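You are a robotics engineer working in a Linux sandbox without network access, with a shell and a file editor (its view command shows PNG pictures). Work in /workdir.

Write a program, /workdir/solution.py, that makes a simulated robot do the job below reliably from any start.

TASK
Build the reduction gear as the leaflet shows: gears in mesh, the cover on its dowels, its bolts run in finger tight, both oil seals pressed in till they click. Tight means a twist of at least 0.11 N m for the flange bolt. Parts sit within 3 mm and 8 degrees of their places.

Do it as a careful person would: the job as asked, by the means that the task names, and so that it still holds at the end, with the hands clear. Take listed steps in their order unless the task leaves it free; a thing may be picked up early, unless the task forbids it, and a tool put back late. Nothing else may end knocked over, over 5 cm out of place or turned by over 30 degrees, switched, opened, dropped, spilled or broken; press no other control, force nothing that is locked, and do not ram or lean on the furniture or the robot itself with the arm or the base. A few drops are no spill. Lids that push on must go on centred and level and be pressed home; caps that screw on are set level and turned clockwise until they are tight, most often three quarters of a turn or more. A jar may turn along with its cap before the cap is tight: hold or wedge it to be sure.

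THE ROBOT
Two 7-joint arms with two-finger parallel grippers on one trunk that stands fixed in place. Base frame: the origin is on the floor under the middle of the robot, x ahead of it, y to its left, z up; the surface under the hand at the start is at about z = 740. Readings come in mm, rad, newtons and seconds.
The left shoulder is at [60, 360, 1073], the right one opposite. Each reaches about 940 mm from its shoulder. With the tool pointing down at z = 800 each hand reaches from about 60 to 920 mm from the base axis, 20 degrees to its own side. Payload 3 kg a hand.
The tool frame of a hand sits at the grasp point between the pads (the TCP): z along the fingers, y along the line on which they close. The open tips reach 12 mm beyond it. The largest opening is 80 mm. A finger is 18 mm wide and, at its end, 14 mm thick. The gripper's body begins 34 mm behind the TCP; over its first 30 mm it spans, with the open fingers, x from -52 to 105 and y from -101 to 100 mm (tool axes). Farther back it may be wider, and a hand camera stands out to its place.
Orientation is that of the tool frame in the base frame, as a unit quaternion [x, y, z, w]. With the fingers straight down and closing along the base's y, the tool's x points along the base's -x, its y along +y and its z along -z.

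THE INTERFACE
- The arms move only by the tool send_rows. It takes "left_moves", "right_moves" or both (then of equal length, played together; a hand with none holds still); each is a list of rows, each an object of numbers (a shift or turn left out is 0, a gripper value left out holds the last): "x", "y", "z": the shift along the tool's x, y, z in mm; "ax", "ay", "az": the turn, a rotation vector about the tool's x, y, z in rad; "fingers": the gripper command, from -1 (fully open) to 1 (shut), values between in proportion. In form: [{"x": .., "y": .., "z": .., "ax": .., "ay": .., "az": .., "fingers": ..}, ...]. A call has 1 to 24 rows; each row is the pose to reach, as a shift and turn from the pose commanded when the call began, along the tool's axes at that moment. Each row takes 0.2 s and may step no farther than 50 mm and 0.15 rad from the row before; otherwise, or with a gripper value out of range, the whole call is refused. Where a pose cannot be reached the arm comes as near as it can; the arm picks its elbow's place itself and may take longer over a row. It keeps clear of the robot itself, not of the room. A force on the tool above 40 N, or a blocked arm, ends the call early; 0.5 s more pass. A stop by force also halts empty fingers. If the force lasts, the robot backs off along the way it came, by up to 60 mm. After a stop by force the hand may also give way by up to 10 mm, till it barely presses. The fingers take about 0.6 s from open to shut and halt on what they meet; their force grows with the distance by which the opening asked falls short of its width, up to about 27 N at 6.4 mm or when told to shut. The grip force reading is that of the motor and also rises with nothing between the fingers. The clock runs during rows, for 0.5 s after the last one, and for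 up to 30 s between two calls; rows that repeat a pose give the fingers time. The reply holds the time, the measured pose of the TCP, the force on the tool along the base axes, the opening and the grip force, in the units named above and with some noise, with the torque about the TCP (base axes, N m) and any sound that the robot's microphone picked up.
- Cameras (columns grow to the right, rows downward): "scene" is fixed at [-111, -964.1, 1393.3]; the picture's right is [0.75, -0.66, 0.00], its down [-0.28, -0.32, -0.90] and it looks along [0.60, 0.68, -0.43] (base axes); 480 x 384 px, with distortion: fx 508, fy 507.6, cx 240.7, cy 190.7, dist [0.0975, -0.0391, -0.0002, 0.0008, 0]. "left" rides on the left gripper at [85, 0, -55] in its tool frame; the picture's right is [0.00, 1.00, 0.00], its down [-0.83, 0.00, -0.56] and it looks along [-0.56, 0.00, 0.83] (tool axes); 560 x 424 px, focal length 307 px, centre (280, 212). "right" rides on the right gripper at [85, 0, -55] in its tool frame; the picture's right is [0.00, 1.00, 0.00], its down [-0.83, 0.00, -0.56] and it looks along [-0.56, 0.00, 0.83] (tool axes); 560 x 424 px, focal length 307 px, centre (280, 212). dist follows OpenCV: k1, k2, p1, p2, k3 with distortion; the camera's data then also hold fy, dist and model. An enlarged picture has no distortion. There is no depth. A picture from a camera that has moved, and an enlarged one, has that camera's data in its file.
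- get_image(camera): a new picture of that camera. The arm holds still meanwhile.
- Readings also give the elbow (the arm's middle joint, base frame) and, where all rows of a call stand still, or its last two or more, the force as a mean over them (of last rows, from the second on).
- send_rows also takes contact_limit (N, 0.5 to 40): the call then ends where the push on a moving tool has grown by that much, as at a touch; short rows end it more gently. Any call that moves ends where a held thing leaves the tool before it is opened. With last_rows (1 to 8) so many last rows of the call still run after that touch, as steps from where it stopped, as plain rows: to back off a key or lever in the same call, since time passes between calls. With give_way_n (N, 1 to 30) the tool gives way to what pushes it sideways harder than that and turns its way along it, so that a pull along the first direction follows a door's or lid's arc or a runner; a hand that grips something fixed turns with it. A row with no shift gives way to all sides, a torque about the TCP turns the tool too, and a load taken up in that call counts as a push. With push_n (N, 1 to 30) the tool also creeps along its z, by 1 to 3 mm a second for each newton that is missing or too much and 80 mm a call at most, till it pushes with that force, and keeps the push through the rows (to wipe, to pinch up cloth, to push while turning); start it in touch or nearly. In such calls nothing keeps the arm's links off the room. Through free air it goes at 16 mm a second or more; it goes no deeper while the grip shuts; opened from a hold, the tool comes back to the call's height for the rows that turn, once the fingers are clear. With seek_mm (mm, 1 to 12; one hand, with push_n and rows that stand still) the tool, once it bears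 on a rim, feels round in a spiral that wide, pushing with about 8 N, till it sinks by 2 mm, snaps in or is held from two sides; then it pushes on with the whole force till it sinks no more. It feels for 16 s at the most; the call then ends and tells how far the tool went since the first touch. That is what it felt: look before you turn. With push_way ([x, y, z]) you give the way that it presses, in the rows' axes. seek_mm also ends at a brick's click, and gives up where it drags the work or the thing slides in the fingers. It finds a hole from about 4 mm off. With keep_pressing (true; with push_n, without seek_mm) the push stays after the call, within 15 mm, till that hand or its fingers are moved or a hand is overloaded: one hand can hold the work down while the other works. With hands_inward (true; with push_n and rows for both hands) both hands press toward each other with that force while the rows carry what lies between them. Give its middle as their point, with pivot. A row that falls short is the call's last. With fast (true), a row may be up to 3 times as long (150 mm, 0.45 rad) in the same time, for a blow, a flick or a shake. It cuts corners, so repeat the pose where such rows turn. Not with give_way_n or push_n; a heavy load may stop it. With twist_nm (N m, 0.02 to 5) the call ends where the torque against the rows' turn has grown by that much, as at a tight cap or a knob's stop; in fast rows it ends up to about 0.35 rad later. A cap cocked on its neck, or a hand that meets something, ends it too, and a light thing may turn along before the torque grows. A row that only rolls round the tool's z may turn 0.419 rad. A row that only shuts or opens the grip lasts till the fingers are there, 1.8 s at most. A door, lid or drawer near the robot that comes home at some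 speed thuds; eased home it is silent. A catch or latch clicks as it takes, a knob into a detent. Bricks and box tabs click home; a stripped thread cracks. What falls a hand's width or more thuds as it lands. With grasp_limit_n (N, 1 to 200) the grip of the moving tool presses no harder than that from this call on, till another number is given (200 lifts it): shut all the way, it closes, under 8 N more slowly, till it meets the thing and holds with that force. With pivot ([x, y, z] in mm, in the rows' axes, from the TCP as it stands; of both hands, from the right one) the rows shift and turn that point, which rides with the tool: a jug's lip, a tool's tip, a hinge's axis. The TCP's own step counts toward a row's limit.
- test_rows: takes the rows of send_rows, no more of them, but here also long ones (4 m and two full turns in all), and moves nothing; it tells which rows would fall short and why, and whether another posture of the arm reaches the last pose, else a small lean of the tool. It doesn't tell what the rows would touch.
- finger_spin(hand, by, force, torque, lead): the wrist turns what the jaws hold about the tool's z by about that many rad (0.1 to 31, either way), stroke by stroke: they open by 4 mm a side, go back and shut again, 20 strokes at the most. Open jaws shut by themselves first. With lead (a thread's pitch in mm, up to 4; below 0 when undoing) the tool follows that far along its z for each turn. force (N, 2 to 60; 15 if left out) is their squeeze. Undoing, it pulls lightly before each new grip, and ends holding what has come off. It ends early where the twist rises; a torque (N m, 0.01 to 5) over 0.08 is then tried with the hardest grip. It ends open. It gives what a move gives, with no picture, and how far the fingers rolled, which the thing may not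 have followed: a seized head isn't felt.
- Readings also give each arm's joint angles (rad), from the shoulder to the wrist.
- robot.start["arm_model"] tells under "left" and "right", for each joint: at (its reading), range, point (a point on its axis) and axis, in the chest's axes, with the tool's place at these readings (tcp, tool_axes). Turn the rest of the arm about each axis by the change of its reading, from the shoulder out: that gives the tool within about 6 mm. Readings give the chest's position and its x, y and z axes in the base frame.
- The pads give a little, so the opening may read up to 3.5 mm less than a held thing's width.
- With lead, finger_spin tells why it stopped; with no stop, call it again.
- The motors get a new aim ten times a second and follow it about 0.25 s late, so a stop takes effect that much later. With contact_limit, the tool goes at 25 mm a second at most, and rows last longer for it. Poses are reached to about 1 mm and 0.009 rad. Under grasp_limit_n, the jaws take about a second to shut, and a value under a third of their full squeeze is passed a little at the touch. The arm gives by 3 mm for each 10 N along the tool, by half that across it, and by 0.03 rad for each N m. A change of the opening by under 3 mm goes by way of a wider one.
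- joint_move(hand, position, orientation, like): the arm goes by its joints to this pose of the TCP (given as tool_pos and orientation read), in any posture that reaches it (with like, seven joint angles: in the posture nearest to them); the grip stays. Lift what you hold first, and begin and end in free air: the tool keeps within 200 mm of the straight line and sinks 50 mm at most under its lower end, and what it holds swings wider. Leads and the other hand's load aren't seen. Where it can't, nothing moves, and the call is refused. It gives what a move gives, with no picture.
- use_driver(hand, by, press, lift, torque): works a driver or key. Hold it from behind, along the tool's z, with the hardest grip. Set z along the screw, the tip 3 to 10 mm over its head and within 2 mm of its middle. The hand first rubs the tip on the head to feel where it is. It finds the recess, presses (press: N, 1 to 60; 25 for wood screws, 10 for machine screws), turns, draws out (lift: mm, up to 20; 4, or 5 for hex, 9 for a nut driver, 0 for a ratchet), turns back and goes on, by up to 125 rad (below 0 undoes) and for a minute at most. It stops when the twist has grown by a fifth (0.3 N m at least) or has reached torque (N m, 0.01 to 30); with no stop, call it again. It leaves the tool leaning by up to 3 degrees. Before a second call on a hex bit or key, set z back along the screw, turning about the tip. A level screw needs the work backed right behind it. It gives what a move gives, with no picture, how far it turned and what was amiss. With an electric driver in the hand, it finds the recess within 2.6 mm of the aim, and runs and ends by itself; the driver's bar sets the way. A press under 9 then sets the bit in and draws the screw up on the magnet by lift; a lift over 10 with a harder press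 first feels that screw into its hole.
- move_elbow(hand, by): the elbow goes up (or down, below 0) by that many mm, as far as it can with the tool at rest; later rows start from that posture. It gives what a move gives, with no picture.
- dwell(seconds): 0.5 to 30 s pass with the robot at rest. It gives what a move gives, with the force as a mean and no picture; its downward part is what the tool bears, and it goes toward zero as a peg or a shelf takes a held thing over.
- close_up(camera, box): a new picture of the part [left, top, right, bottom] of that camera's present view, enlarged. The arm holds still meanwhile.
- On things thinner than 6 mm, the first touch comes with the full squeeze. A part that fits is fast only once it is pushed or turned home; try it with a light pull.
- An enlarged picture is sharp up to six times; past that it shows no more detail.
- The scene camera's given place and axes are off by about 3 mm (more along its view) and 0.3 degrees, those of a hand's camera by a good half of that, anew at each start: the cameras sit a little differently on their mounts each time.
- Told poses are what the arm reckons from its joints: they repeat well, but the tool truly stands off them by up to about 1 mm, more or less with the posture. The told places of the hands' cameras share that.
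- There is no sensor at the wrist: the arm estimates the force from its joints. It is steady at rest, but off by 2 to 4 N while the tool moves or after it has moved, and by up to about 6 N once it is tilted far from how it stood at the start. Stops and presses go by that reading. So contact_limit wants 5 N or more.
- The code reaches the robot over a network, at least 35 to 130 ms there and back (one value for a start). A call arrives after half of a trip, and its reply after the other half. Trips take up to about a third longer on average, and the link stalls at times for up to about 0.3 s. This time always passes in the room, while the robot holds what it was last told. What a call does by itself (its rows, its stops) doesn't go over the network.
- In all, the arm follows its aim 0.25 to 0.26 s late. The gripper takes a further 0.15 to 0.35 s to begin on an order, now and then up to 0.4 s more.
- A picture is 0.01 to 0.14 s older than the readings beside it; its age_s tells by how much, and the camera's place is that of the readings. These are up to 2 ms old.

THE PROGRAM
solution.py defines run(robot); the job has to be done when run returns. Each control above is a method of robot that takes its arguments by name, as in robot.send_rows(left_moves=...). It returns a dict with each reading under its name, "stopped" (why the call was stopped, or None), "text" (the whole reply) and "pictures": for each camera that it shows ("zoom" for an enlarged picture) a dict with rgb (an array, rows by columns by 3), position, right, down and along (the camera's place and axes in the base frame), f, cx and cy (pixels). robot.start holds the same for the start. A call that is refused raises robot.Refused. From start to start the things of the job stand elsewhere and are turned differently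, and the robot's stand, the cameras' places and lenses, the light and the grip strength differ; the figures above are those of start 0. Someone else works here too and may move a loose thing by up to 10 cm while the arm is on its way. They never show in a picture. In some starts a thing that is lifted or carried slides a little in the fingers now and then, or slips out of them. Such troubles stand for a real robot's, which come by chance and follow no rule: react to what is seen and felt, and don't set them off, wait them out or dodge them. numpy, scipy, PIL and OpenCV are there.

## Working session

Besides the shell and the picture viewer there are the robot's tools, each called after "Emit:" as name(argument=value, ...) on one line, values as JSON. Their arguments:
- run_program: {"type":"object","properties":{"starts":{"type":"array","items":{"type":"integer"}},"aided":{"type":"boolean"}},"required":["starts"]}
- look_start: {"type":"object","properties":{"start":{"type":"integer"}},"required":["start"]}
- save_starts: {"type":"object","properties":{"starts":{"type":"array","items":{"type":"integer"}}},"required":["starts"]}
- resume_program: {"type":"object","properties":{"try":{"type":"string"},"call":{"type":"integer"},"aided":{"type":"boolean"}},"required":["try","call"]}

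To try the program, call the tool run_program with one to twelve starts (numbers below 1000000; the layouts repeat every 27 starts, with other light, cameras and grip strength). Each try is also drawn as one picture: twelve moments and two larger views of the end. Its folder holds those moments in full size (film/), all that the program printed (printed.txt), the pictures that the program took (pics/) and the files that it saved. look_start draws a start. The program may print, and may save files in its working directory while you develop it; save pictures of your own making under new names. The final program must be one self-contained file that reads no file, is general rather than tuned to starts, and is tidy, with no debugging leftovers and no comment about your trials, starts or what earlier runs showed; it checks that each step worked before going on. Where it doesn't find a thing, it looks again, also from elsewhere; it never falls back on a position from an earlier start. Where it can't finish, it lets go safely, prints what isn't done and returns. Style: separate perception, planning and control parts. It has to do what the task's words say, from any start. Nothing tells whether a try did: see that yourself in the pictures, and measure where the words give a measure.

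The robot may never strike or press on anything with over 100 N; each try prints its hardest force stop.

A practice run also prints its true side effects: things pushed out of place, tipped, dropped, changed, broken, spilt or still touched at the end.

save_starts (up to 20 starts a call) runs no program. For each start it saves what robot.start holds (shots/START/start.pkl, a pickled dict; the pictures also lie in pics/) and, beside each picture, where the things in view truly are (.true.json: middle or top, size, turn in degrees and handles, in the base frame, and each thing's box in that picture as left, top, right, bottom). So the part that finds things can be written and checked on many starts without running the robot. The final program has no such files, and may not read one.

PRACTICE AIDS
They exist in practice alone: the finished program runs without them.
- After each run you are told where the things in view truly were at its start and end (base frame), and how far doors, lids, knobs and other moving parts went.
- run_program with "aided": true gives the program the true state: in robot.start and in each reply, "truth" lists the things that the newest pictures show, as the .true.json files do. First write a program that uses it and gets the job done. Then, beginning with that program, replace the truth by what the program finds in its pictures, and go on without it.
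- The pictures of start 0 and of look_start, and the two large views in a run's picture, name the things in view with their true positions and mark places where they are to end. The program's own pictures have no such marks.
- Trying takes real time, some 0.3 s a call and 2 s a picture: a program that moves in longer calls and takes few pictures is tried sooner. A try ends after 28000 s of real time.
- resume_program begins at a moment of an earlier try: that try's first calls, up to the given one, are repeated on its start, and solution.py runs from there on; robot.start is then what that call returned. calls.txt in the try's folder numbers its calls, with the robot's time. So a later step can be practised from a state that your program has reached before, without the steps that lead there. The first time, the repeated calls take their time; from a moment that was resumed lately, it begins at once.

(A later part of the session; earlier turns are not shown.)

```bash
cd /workdir; cat src/g_control.py; sed -n 1,290p src/h_job.py
```

```text
# ======================================================================================
# Control
# ======================================================================================

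ROW_KEYS = ("x", "y", "z", "ax", "ay", "az")
ROWS_A_CALL = 24
ROW_TURN_RAD = 0.13
TOUCH_N = 6.0
FULL_GRIP_N = 200.0
OUT_OF_REACH = "out of reach"
PLAIN_POSTURE = [0.0, 0.3, 0.0, 2.1, 0.0, 0.7, -2.6]


class Trouble(Exception):
    """Something did not go as planned."""


@dataclass
class Load:
    """A part between the fingers: its pose in the tool's frame, and the opening that holds it."""
    shape: Shape
    held: np.ndarray
    grip: Grip
    gap: float

    @property
    def points(self):
        return apply(self.held, part_points(self.shape))


class Hand:
    """One arm with its gripper and its camera. tool is where the hand reads that it is, and aim
    is the pose from which the next rows are counted. Both are told as the camera's data tell
    them, which stand off the arm's own readings by offset. base is the pose of the housing's base
    as this hand sees it, and sounds collects all that is heard."""

    def __init__(self, robot, sign, sounds):
        self.robot, self.sign, self.sounds = robot, sign, sounds
        self.side = "left" if sign == LEFT else "right"
        self.correction, self.offset = np.eye(4), np.zeros(3)
        self.base, self.load = None, None
        self.read(robot.start)

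    def call(self, control, **arguments):
        try:
            reply = getattr(self.robot, control)(**arguments)
        except self.robot.Refused as refusal:
            raise Trouble(f"{control} was refused: {refusal}") from refusal
        for line in reply["text"].splitlines():
            if line.startswith("heard"):
                self.sounds += re.findall("[a-z]+", line)[1:]
        return reply

    def read(self, reply, aim=None, share=1.0):
        """Takes in a reply. The joints stick a little, so that share of what the tool fell short
        of its aim is made up for in the next move."""
        rotation = Rotation.from_quat(reply[f"{self.side}_orientation"]).as_matrix()
        self.tool = pose(reply[f"{self.side}_tool_pos"] + self.offset, rotation)
        self.joints = reply[f"{self.side}_joint angles"]
        self.gap = float(reply[f"{self.side}_finger_gap"])
        if aim is None or np.linalg.norm(turn_of(aim[:3, :3] @ rotation.T)) > 0.012:
            aim = self.tool
        self.aim = shifted(aim, share * (self.tool[:3, 3] - aim[:3, 3]))
        if self.load is not None and self.gap < self.load.gap - 3:
            lost, self.load = self.load, None
            raise Trouble(f"the {lost.shape.name} slipped out of the fingers")

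    @property
    def place(self):
        return self.tool[:3, 3]

    @property
    def winding(self):
        """How far the upper arm or the forearm has rolled from the plain posture; 1 is far."""
        return max(abs(self.joints[2]) / 1.4, abs(self.joints[4]) / 2.3)

    def rows_through(self, goals, step):
        """Poses that lead through the goals in straight lines."""
        rows, last = [], self.aim
        for goal in goals:
            shift, twist = goal[:3, 3] - last[:3, 3], turn_of(goal[:3, :3] @ last[:3, :3].T)
            count = int(max(np.linalg.norm(shift) / step, np.linalg.norm(twist) / ROW_TURN_RAD)) + 1
            for share in np.arange(1, count + 1) / count:
                rows.append(pose(last[:3, 3] + share * shift, turn(share * twist) @ last[:3, :3]))
            last = goal
        return rows

    def send(self, frames, gap=None, **options):
        steps = [inverse(self.aim) @ frame for frame in frames]
        rows = [dict(zip(ROW_KEYS, map(float, [*step[:3, 3], *turn_of(step[:3, :3])]))) for step in steps]
        if gap is not None:
            rows = [dict(row, fingers=float(1 - gap / 40)) for row in rows]
        return self.call("send_rows", **{f"{self.side}_moves": rows}, **options)

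    def move(self, *goals, step=40.0, rest=1, gap=None, **options):
        """Goes through the goals; returns why it was stopped, or None."""
        frames = self.rows_through(goals, step) + [goals[-1]] * rest
        for first in range(0, len(frames), ROWS_A_CALL):
            chunk = frames[first:first + ROWS_A_CALL]
            reply = self.send(chunk, gap, **options)
            stopped = reply["stopped"] or (OUT_OF_REACH if OUT_OF_REACH in reply["text"] else None)
            self.read(reply, chunk[-1], 1.0 if stopped else 0.6)
            if stopped:
                return stopped
        return None

    def nudge(self, by, **options):
        return self.move(shifted(self.aim, by), **options)

    def lower(self, goal, stages=(0.0,), limit=TOUCH_N):
        """Feels its way down to the pose by way of those heights over it; returns how high it stays."""
        for height in stages:
            if self.move(shifted(goal, height * UP), contact_limit=limit, step=5):
                break
        return self.place[2] - goal[2, 3]

    def push_down(self, force):
        way = self.aim[:3, :3].T @ -UP
        self.read(self.send([self.aim] * 8, push_n=force, push_way=way.tolist()))

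    def swing_to(self, goal):
        """Goes to the pose by the joints, and arrives in the plain posture."""
        self.read(self.call("joint_move", hand=self.side, position=(goal[:3, 3] - self.offset).tolist(),
                            orientation=Rotation.from_matrix(goal[:3, :3]).as_quat().tolist(), like=PLAIN_POSTURE))

    def set_gap(self, gap, force=FULL_GRIP_N):
        self.load = None
        self.read(self.send([self.aim], gap, grasp_limit_n=force), self.aim, 0.0)

    def look(self, points=None):
        """Takes a picture, enlarged to the points if there are any."""
        if points is None:
            picture = self.call("get_image", camera=self.side)["pictures"][self.side]
        else:
            box = picture_box(self.tool @ CAMERA_MOUNT @ self.correction, points)
            picture = self.call("close_up", camera=self.side, box=box)["pictures"]["zoom"]
        view = View(picture, self.correction, self.gap)
        drift = view.tool[:3, 3] - self.place
        self.tool, self.aim, self.offset = view.tool, shifted(self.aim, drift), self.offset + drift
        return view


# ======================================================================================
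# The job
# ======================================================================================

HOVER = 25.0
SOFT_GRIP_N, BOLT_GRIP_N, PRESS_N = 8.0, 25.0, 10.0
BOLT_GAP = 19.0
SEATED_WITHIN = 2.8


class Memory:
    """A view, and the known things as they were when it was taken."""

    def __init__(self, view, things):
        self.view, self.things = view, [replace(thing) for thing in things]

    def excused(self, things, view):
        """The things that are bound to show as changes in a later view."""
        def missing(thing, others):
            return not any(other.kind is thing.kind and apart(other.foot, thing.foot) < 6 for other in others)

        new = [thing for thing in things if missing(thing, self.things)]
        aside = apart(view.eye, self.view.eye) > 10
        built_on = [mount for mount in things if mount.kind is MOUNT and any(apart(part.foot, mount.foot) < 85 for part in new)]
        return (new + built_on + [thing for thing in things if aside and isinstance(thing.kind, Shape)]
                + [thing for thing in self.things if thing.rack and missing(thing, things)])


class Bench:
    """The two hands, and what they know of the things on the table."""

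    def __init__(self, robot):
        self.sounds = []
        self.hands = {sign: Hand(robot, sign, self.sounds) for sign in (LEFT, RIGHT)}
        self.things, self.fitted, self.memories = [], {}, {}
        self.base, self.active = None, None

    def loose(self, *shapes):
        return [thing for thing in self.things if thing.kind in shapes and thing not in self.fitted.values()]

    def lacks(self, shape):
        return sum(thing.kind is shape for thing in self.things) < NEEDED[shape]

    def knows(self, part):
        return any(thing.kind is part.kind and apart(thing.middle, part.middle) < 0.8 * part.kind.radius
                   for thing in self.things)

    # ---- getting about

    def travel(self, hand, goal, gap=None):
        """Goes over everything to the goal, or to where the hand is just clear above it."""
        if hand.winding > 1:
            self.straighten(hand)
        stopped = self.follow_route(hand, goal, gap)
        if stopped == OUT_OF_REACH:
            self.straighten(hand)
            stopped = self.follow_route(hand, goal, gap)
        if stopped:
            raise Trouble(f"the {hand.side} hand was stopped on its way")

    def follow_route(self, hand, goal, gap):
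        """The loose cover is tall and may have been moved, so near it the hand comes down by feel."""
        scene, points = Scene(self.things), hand_points(round(max(hand.gap, gap or 0)))
        if hand.load is not None:
            points = np.vstack([points, hand.load.points])
        goal = scene.raised(goal, points if gap is None else hand_points(round(gap)), 8)
        goal = within_reach(goal, hand.sign, FULL_REACH)
        wary = any(apart(cover.foot, end) < 290 for cover in self.loose(COVER) for end in (hand.place, goal[:3, 3])
                   if end[2] < TABLE + 95)
        far = hand.load is None and apart(hand.place, goal[:3, 3]) > 90
        way = scene.route(hand.tool, goal, points, hand.sign, TABLE + (105 if far else 85 if wary else 25))
        step = 45 if hand.load is None else 30
        if wary and goal[2, 3] < TABLE + 95:
            return hand.move(*way[:-1], gap=gap, step=step) or hand.move(goal, contact_limit=10)
        return hand.move(*way, gap=gap, step=step)

    def straighten(self, hand):
        """Unwinds the arm, whose joints creep against each other as it goes to and fro."""
        hang = 0 if hand.load is None else hand.load.shape.height
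        hand.nudge(max(TABLE + 190 + hang - hand.place[2], 0) * UP)
        hand.swing_to(shifted(resting_pose(hand.sign), hang * UP))

    def park(self, hand):
        if apart(hand.place, resting_pose(hand.sign)[:3, 3]) > 20 or hand.place[2] < TABLE + 150:
            self.travel(hand, resting_pose(hand.sign))

    def call_on(self, sign):
        """The hand of that side, in a plain posture and with the other one out of its way."""
        self.park(self.hands[-sign])
        self.active = self.hands[sign]
        if self.active.winding > 0.65:
            self.straighten(self.active)
        return self.active

    def face(self, hand, point, distance, swivel):
        """Brings the camera to that distance from the point, with a lean that suits the arm."""
        azimuth = bearing_from_shoulder(point, hand.sign) + swivel * hand.sign
        lean = np.clip((apart(point, SHOULDER * (1, hand.sign, 1)) - 520) / 8, 8, 36) * np.cos(np.radians(swivel))
        self.travel(hand, within_reach(aimed_at(point, distance, azimuth, lean), hand.sign), OPEN)

    # ---- looking round

    def sweep(self, hand, aside=0):
        views = []
        for x, y, lean in ((630, 370, 27), (850, 370, 42), (850, 110, 42), (630, 110, 27)):
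            point = np.array([x - 0.4 * aside, (y + aside) * hand.sign, TABLE])
            self.travel(hand, aimed_at(point, 305, 0, lean), OPEN)
            views.append(hand.look())
        return views

    def overview(self, hand, aside=0):
        self.face(hand, hand.base[:3, 3], 250, abs(aside) + aside / 3)
        return hand.look()

    def calibrate(self, hand, aside):
        """Sweeps the hand's side of the table and finds the base. Returns the views, or None."""
        views, close = self.sweep(hand, aside), []
        base = find_base(views)
        if base is None:
            return None
        for azimuth, lean, distance, y in ((-40, 34, 190, 0), (0, 30, 240, -85), (0, 15, 240, 85), (45, 15, 195, 0), (110, 5, 200, 25)):
            middle = base[:3, 3] + (0, (y + 0.3 * aside) * hand.sign, 0)
            self.travel(hand, within_reach(aimed_at(middle, distance, azimuth * hand.sign, lean), hand.sign))
            close.append(hand.look(box_points(BASE, base, 8)))
        found = calibrate(close, base)
        if found is None:
            return None
        hand.correction, hand.base = found
        for view in views:
            view.camera = view.told @ hand.correction
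        return views + [self.overview(hand)]

    def survey(self):
        """Finds the base, the leaflet and all the parts."""
        seen = {}
        for hand in self.hands.values():
            hand.move(pose((540, 330 * hand.sign, TABLE + 270), attitude(90 * hand.sign, 10)))
        for sign in self.hands:
            hand = self.call_on(sign)
            seen[sign] = self.calibrate(hand, 0) or self.calibrate(hand, -50)
            if seen[sign] is None:
                raise Trouble(f"the {hand.side} camera does not make out the base")
        views = seen[LEFT] + seen[RIGHT]
        self.base = upright(np.mean([hand.base[:3, 3] for hand in self.hands.values()], axis=0), yaw_of(hand.base))
        self.things = [Thing(MOUNT, self.base), Thing(FIXTURE, self.base @ pose((0, -5, -BASE_HEIGHT)))]
        leaflet = find_leaflet(views, self.base)
        if leaflet is None:
            leaflet = find_leaflet(self.sweep(self.call_on(LEFT), -50), self.base)
        if leaflet is not None:
            self.things.append(Thing(LEAFLET, leaflet))
        self.take_stock(views, stray=False)
        self.memories = {sign: [Memory(view, self.things) for view in own] for sign, own in seen.items()}
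        for shape in NEEDED:
            while self.lacks(shape):
                self.search(shape, RIGHT)

    def take_stock(self, views, stray=True):
        """Brings the places of the racks, and of the parts that stand on the table, up to date."""
        for rack, frame in find_racks(views).items():
            known = next((thing for thing in self.things if thing.kind is rack), None)
            if known is None:
                parts = [Thing(shape, frame @ pose((0, y, RACK_FLOOR)), rack) for shape, y in rack.slots]
                self.things += [Thing(rack, frame)] + [part for part in parts if self.lacks(part.kind) and not self.knows(part)]
            elif apart(known.foot, frame[:3, 3]) > 8 and any(view.covers(frame[:3, 3], rack.blocks[0].half[1]) for view in views):
                change = frame @ inverse(known.frame)
                for thing in self.things:
                    if rack in (thing.kind, thing.rack):
                        thing.frame = change @ thing.frame
        found = [Thing(shape, fit.frame, stray=stray) for shape in (BEARING, GEAR, SEAL, SLEEVE) for fit in spot(views, shape)]
        cover = None if "cover" in self.fitted else find_cover(views)
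        if cover is not None:
            found.append(Thing(COVER, cover, stray=stray))
        for part in self.loose(BEARING, GEAR, SEAL, SLEEVE, COVER):
            still_there = any(other.kind is part.kind and apart(other.foot, part.foot) < 5 for other in found)
            in_plain_sight = part.foot[2] < TABLE + 3 and any(view.covers(part.foot, part.kind.radius + 8) for view in views)
            if not still_there and (in_plain_sight or (part.kind is COVER and cover is not None)):
                self.things.remove(part)
        self.things += [part for part in found if not self.knows(part)]

    def examine(self, hand, part):
        """Looks at a stray part from two sides and corrects its pose; returns whether it is there."""
        shape, views = part.kind, []
        for swivel in (0, 75):
            self.face(hand, part.middle, 140 + shape.size, swivel)
            views.append(hand.look(part.middle + corners_of(-np.ones(3), np.ones(3)) * (shape.size + 14)))
        fit = fit_stray(views, shape, part.frame)
        part.frame = match_flats(views[0], shape, fit.frame) if shape is GEAR else fit.frame
        return fit.score > 0.42

    def guess_falls(self, hand, views, shape):
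        """Where the views suggest that a part has fallen, the likeliest first."""
        places, fits = Scene(self.things).tops() + min(shape.radius, shape.height / 2) * UP, []
        for view, memory in zip(views, self.memories[hand.sign]):
            fits += find_fallen(view, memory.view, Scene(memory.excused(self.things, view)).corners, shape, places)
        return [Thing(shape, fit.frame, stray=True) for fit in sorted(fits, key=lambda fit: -fit.score)]

    def search(self, shape, first):
        """Looks over the table anew, from ever other places till no part of that shape is lacking."""
        for aside, sign in product((0, -60, 60), (first, -first)):
            hand = self.call_on(sign)
            views = self.sweep(hand, aside) + [self.overview(hand, aside)]
            self.take_stock(views)
            strays = [part for part in self.loose(shape) if part.stray and sign * part.foot[1] > -100]
            self.things = [thing for thing in self.things if thing not in strays]
            tried = []
            for part in strays + self.guess_falls(hand, views, shape):
                untried = len(tried) < len(strays) + 4 and all(apart(part.middle, place) > 15 for place in tried)
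                if untried and self.lacks(shape) and not self.knows(part):
                    tried.append(part.middle)
                    if self.examine(hand, part) and not self.knows(part):
                        self.things.append(part)
            if not self.lacks(shape):
                return
        raise Trouble(f"a {shape.name} is nowhere to be seen")

    # ---- taking and leaving

    def inspect(self, hand, move):
        """Has a close look at the part, and corrects its pose."""
        part, rotation = move.part, move.pick[:3, :3]
        if part.stray:
            if not self.examine(hand, part):
                self.things.remove(part)
                raise Trouble(f"the {part.kind.name} is gone")
            return
        eye = part.foot + (part.kind.height + 120 + 2 * max(part.kind.radius - 30, 0)) * UP
        self.travel(hand, pose(eye - rotation @ CAMERA_MOUNT[:3, 3], rotation), OPEN)
        view = hand.look(box_points(part.kind, part.frame, 9))
        fit = fit_standing(view, part.kind, part.frame)
        if fit.score < 0.45:
            part.stray = True
            raise Trouble(f"the {part.kind.name} is not where it was")
        part.frame = match_flats(view, part.kind, levelled(fit.frame))

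    def pick(self, hand, move):
        part, grip, tool = move.part, move.grip, move.pick
        way_out = UP * (part.kind.radius + 8) if lies(part.frame) else part.frame[:3, 2] * (part.kind.height - grip.height + 3)
        self.travel(hand, shifted(tool, way_out), grip.opening)
        part.misses.append(tool)
        if hand.lower(shifted(tool, 4 * unit(way_out)), limit=8) > 1.5 or hand.lower(tool, limit=8) > 1.8:
            raise Trouble(f"the fingers met something beside the {part.kind.name}")
        held = inverse(hand.tool) @ part.frame
        hand.set_gap(0, SOFT_GRIP_N if part.kind is SEAL else FULL_GRIP_N)
        if not -4.5 < hand.gap - grip.width < 2:
            part.stray = True
            raise Trouble(f"the fingers did not close on the {part.kind.name}")
        self.things.remove(part)
        hand.load = Load(part.kind, shifted(held, (0, -apply(held, UP * grip.along)[1], 0)), grip, hand.gap)
        hand.nudge((32 if part.rack else 12) * UP, step=12)

    def shove(self, hand, move):
        """Pushes the part along with the shut fingers."""
        part, start, push = move.part, move.pick, move.target[:3, 3] - move.part.foot
        self.travel(hand, shifted(start, HOVER * UP), 0)
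        part.misses.append(start)
        part.stray = True
        if hand.lower(start, (5, 0), limit=8) < 2:
            hand.move(shifted(start, push + 4 * unit(push)), contact_limit=8, step=5)
            part.frame = shifted(part.frame, unit(push) * max(apart(hand.place, start[:3, 3]) - 4, 0))
            hand.nudge(-3 * unit(push))
        hand.nudge(HOVER * UP, step=12)

    def let_go(self, hand, least_rise=0.0):
        shape, grip = hand.load.shape, hand.load.grip
        rise = shape.radius + 12 if lies(hand.tool @ hand.load.held) else shape.height - grip.height + 12
        hand.set_gap(grip.loose)
        hand.nudge(max(rise, least_rise) * UP, step=15)

    def set_down(self, hand, tool):
        """Leaves the held part on the table, with the tool at that pose."""
        shape = hand.load.shape
        self.travel(hand, shifted(tool, HOVER * UP))
        hand.lower(tool, (4, -0.5))
        frame = hand.tool @ hand.load.held
        place = np.array([*apply(frame, shape.middle)[:2], TABLE])
        self.things.append(Thing(shape, shape.resting(place, frame), stray=shape.slim))
        self.let_go(hand)

    def put_aside(self, hand):
        """Leaves the held part at the nearest place on the table that has room for the hand."""
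        load, scene = hand.load, Scene(self.things)
        stops = free_stops(self.things, Thing(load.shape, hand.tool @ load.held), (0, 30, -30))
        tools = (scene.raised(stop @ inverse(load.held), hand_points(round(load.grip.loose)), 2) for stop in stops)
        tool = next((tool for tool in tools if scene.strain(tool, load.grip.loose, hand.sign) < 60), None)
        if tool is not None:
            self.set_down(hand, tool)

    def free_hand(self, hand):
```

```bash
cd /workdir; sed -n 290,600p src/h_job.py
```

```text
    def free_hand(self, hand):
        """Gets the hand empty and clear of things."""
        for _ in range(3):
            if hand.load is None:
                hand.set_gap(min(max(hand.gap, 12) + 8, OPEN))
                hand.nudge(40 * UP, step=15)
                return
            with suppress(Trouble):
                self.put_aside(hand)
        raise Trouble(f"the {hand.side} hand finds no room to put its part down")


class Job(Bench):
    """Fits the parts, one seat after the other."""

    def __init__(self, robot):
        super().__init__(robot)
        self.done = []

    def fitted_for(self, hand):
        """The fitted parts by name, each with its pose as that hand would see it."""
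        return {name: (part.kind, hand.base @ inverse(self.base) @ part.frame) for name, part in self.fitted.items()}

    def plan(self, seat, parts, signs=(LEFT, RIGHT)):
        in_the_open = [thing for thing in self.loose(*NEEDED) if thing.rack is None]
        return plan_step(self.things, in_the_open, parts, apply(self.base, (*seat.at, seat.release)),
                         seat_yaws(seat, self.base, self.fitted), signs)

    # ---- putting a part in

    def find_entry(self, hand, seat):
        """Looks at the seat; returns where the part's foot is to enter it."""
        fitted, nominal = self.fitted_for(hand), apply(hand.base, (*seat.at, seat.entry))
        shape, frame = fitted.pop(seat.guide, (BASE, hand.base))
        mouth = apply(inverse(frame), nominal)
        if shape in (BASE, COVER):
            pivot = np.array([*mouth[:2], min(mouth[2], shape.height)])
            view = hand.look(apply(frame, pivot + ring_edge((0, 0), 48, 0)[::20, :3]))
            belief = Belief(frame, (1, 1, 0.6), (0.05, 0.05, 0.1), pivot)
        else:
            view = hand.look(box_points(shape, frame, 4))
            belief = Belief(frame, (0.7, 0.7, 0.6), (0.5, 0.5, 5 if shape.period else 0.01))
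        fit = refine([view], shape, frame, belief, [(hand.load.shape, hand.tool @ hand.load.held), *fitted.values()])
        return apply(fit.frame, mouth) if fit.score > 0.3 else nominal

    def yaw_near(self, seat, yaw):
        choices = seat_yaws(seat, self.base, self.fitted)
        if choices is None:
            return yaw
        yaws, costs = choices
        return yaws[np.argmin(costs + (wrap(yaws - yaw) / 2) ** 2)]

    def lower_in(self, hand, seat, entry):
        """Lowers the part from the pose entry to where it is let go. Where it sticks at the entry
        it is tried a little aside, and where teeth or flats stick, a little turned."""
        depth = seat.entry - seat.release - hand.load.grip.early
        goal = shifted(entry, -depth * UP) @ inverse(hand.load.held)
        high = hand.lower(goal, (depth + 12, depth + 6, depth + 1.5, 0))
        if high > 1.2:
            high = hand.lower(goal)
        trials = [shifted(goal, 1.3 * level(angle)) for angle in (0, 180, 60, 240, 120, 300)] if high > depth - 3 else []
        if seat.shape is GEAR or seat.mate:
            twists = [turned(goal, about_z(side * twist), entry[:3, 3]) for twist in (2.5, 5, 8, 12) for side in (1, -1)]
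            trials = twists + trials if depth < 15 else trials + twists
        for trial in trials:
            if high < 1.2:
                break
            hand.nudge(2.5 * UP)
            hand.move(shifted(trial, (high + 2.5) * UP))
            high = hand.lower(trial)
        return high < 1.2

    def insert(self, hand, seat, move):
        """Brings the held part into its seat and lets go; returns the pose that it should have there."""
        load = hand.load
        hover = upright(apply(hand.base, (*seat.at, seat.entry + HOVER)), yaw_of(move.target))
        self.travel(hand, hover @ inverse(load.held))
        spin = load.shape.period / 2 if move.part.stray and load.shape.slim else 6
        for _ in range(3):
            view = hand.look(box_points(load.shape, hand.tool @ load.held, 5))
            load.held = fit_held(view, load.shape, load.held, load.grip.height + 5, spin).frame
            entry = upright(self.find_entry(hand, seat), self.yaw_near(seat, yaw_of(hand.tool @ load.held)))
            if self.lower_in(hand, seat, entry):
                home = upright(entry[:3, 3] + (seat.home - seat.entry) * UP, yaw_of(hand.tool @ load.held))
                self.let_go(hand, seat.entry - seat.release - load.grip.early)
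                return home
            hand.move(shifted(entry, HOVER * UP) @ inverse(load.held), step=10)
        raise Trouble(f"the {load.shape.name} does not go in")

    # ---- making sure that it is home

    def look_at_seat(self, hand, seat, home):
        """The pose of the part in its seat, or None if it shows there from no side."""
        others = [(SLAB, hand.base), *self.fitted_for(hand).values()]
        heights = np.arange(-3, min(seat.entry - seat.home, 20) + 3, 1.0)
        swivels = [None] * (lean_of(hand.tool) > 0 and apart(hand.place, home[:3, 3]) < 30) + [10, 70]
        for swivel in swivels:
            if swivel is not None:
                self.face(hand, apply(home, UP * seat.shape.height), 130 + seat.shape.radius, swivel)
            fit = fit_seated(hand.look(box_points(seat.shape, home, 4)), seat.shape, home, heights, others)
            if fit.score > 0.42:
                return fit.frame
        return None

    def press(self, seat, swivel=0):
        """Presses the part down with the fingertips, astride a shaft that comes through it."""
        shape = seat.shape
        gap = {SEAL: 16, BEARING: 16, GEAR: 24, SLEEVE: 14}.get(shape, 4)
        top = 12 if shape is GEAR else shape.height
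        tips = [Grip(lean, top, 12 * np.sin(np.radians(lean)) - 9 * np.cos(np.radians(lean)), gap) for lean in (8, 16, 24, 32)]
        foot = apply(self.base, (*seat.at, seat.home))
        others = [thing for thing in self.things if thing.kind in (MOUNT, COVER) or apart(thing.foot, foot) > 2]
        stance = plan_stance(others, [foot], tips, gap, (0, swivel))
        if stance is not None:
            sign, grip, azimuth = stance
            hand = self.call_on(sign)
            tool = grip.tool(pose(apply(hand.base, (*seat.at, seat.home))), azimuth + swivel)
            self.travel(hand, shifted(tool, 30 * UP), gap)
            hand.lower(tool, (seat.entry - seat.home - top + 3, 3) if shape is SEAL else (3,))
            hand.push_down(PRESS_N)
            hand.move(shifted(tool, 30 * UP), step=10)

    def note_fitted(self, seat, yaw):
        self.fitted[seat.name] = Thing(seat.shape, upright(apply(self.base, (*seat.at, seat.home)), yaw))
        self.things.append(self.fitted[seat.name])

    def confirm(self, hand, seat, home):
        """Sees that the part sits in its seat, and presses it down if it stayed high."""
        frame = self.look_at_seat(hand, seat, home)
        if frame is not None and frame[2, 3] > home[2, 3] + SEATED_WITHIN:
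            self.press(seat)
            frame = self.look_at_seat(self.call_on(hand.sign), seat, home)
        if frame is None:
            raise Trouble(f"the {seat.shape.name} is not in its seat")
        if frame[2, 3] > home[2, 3] + SEATED_WITHIN:
            self.things.append(Thing(seat.shape, frame, stray=True))
            raise Trouble(f"the {seat.shape.name} stays too high")
        self.note_fitted(seat, yaw_of(frame))

    def seals_home(self):
        """A seal snaps as it goes home, and pops if it comes out again."""
        return self.sounds.count("snap") - self.sounds.count("pop")

    def click_in(self, seat):
        seals = [other for other in SEATS[:SEATS.index(seat) + 1] if other.shape is SEAL]
        for swivel in (0, 60, -60, 90):
            for seal in seals[::-1] if swivel else [seat]:
                self.press(seal, swivel)
                if self.seals_home() >= len(seals):
                    return self.note_fitted(seat, 0)
        raise Trouble("the seal does not click")

    # ---- running a bolt in

    def find_head(self, hand, seat):
        """The pose of the bolt in its hole."""
        frame = hand.base @ pose((*seat.at, 0))
        view = hand.look(apply(frame, corners_of((-13, -13, 54), (13, 13, 74))))
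        fit = fit_bolt(view, frame, [self.fitted_for(hand)["cover"]])
        return fit.frame if fit.score > 0.3 else None

    def run_in(self, seat):
        """Turns the bolt about its own axis, a sixth of a turn to a grip. It is tight when its head
        is down and a turn that starts square on its flats forces the fingers apart."""
        bolt = self.fitted[seat.name]
        feet = [apply(self.base, (*seat.at, height)) for height in (seat.home, BOLT_TIGHT)]
        stance = plan_stance([thing for thing in self.things if thing is not bolt], feet, GRIPS[BOLT], BOLT_GAP, span(35, 5))
        if stance is None:
            raise Trouble("no arm has room to turn the bolt")
        sign, grip, middle = stance
        hand, resisted = self.call_on(sign), False
        down = hand.base[2, 3] + BOLT_TIGHT

        def resists(foot, start, end):
            foot[2] = max(foot[2] - (start - end) / 360 * BOLT_PITCH, down)
            return bool(hand.move(grip.tool(pose(foot), end), rest=0)) or hand.gap > grip.width - 0.25

        for attempt in range(7):
            self.travel(hand, grip.tool(hand.base @ pose((*seat.at, 22)), middle + 10 * (attempt % 2)), BOLT_GAP)
            frame = self.find_head(hand, seat)
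            if frame is None:
                continue
            foot, last = frame[:3, 3].copy(), resisted and frame[2, 3] < down + 2
            start = middle + min(10 + wrap(yaw_of(frame) + grip.phase - middle - 10, 60), 35)
            hand.lower(grip.tool(pose(foot), start), (12, 4, 0))
            for _ in range(1 if last else 36):
                hand.set_gap(0, BOLT_GRIP_N)
                half = max(start - 24, middle - 35) if last else max(start - 30, middle - 30)
                resisted = resists(foot, start, half) or (not last and resists(foot, half, middle - 30))
                if resisted or last:
                    break
                start = middle + 30
                hand.move(hand.aim, grip.tool(pose(foot), start), gap=BOLT_GAP)
            hand.move(hand.aim, shifted(hand.aim, 22 * UP), gap=BOLT_GAP, step=10)
            if last and resisted:
                bolt.frame = pose(feet[1])
                return
        raise Trouble("the bolt does not get tight")

    # ---- the steps

    def advance(self, hand, seat, move):
        """Carries out the move, as planned anew once the part has been looked at."""
        part = move.part
        self.inspect(hand, move)
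        move = self.plan(seat, [part] if part.kind is seat.shape else self.loose(seat.shape), [hand.sign])
        if move is None or move.part is not part:
            return
        if move.grip is None:
            return self.shove(hand, move)
        self.pick(hand, move)
        if move.detour:
            self.set_down(hand, move.target @ inverse(hand.load.held))
        else:
            self.secure(hand, seat, self.insert(hand, seat, move))

    def secure(self, hand, seat, home):
        if seat.shape is SEAL:
            self.click_in(seat)
        else:
            self.confirm(hand, seat, home)

    def recover(self, hand, seat, part):
        """After a trouble with the part: it may have fallen into its seat, back to where it was, or anywhere."""
        home = hand.base @ pose((*seat.at, seat.home))
        over_seat = apart(hand.place, home[:3, 3]) < 40
        self.free_hand(hand)
        if over_seat and self.lacks(seat.shape) and self.look_at_seat(hand, seat, home) is not None:
            with suppress(Trouble):
                return self.secure(hand, seat, home)
        if self.lacks(part.kind):
            self.things.append(replace(part, stray=True))
        self.search(part.kind, hand.sign)

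    def fit(self, seat):
        """Gets a part into the seat. One that strayed is used first, as it may be in the way."""
        for _ in range(14):
            if self.lacks(seat.shape):
                self.search(seat.shape, LEFT)
            parts = self.loose(seat.shape)
            strays = [part for part in parts if part.stray]
            move = (strays and self.plan(seat, strays[:1])) or self.plan(seat, [part for part in parts if not part.stray] or parts[-1:])
            if move is None:
                raise Trouble(f"no arm can bring the {seat.shape.name} to its place")
            hand = self.call_on(move.sign)
            try:
                self.advance(hand, seat, move)
            except Trouble as trouble:
                print(f"{seat.name}: {trouble}")
                self.recover(hand, seat, move.part)
            if seat.name in self.fitted:
                return
        raise Trouble(f"the {seat.shape.name} could not be fitted")

    def mount(self, seat):
        self.fit(seat)
        if seat.shape is BOLT:
            self.run_in(seat)
        self.done.append(seat.name)
        self.memories[self.active.sign][-1] = Memory(self.overview(self.active), self.things)

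    def withdraw(self):
        """Leaves both hands empty and clear of the work."""
        for hand in sorted(self.hands.values(), key=lambda hand: hand.place[2]):
            try:
                if hand.load is not None or hand.place[2] < TABLE + 110:
                    self.free_hand(hand)
                self.park(hand)
            except Trouble as trouble:
                print(f"while withdrawing: {trouble}")


def run(robot):
    job = Job(robot)
    try:
        job.survey()
        for seat in SEATS:
            job.mount(seat)
    except Trouble as trouble:
        print(f"Stopped: {trouble}.")
    job.withdraw()
    undone = [seat.name for seat in SEATS if seat.name not in job.done]
    print(f"Not done: {', '.join(undone)}." if undone else "The gear is built.")
```

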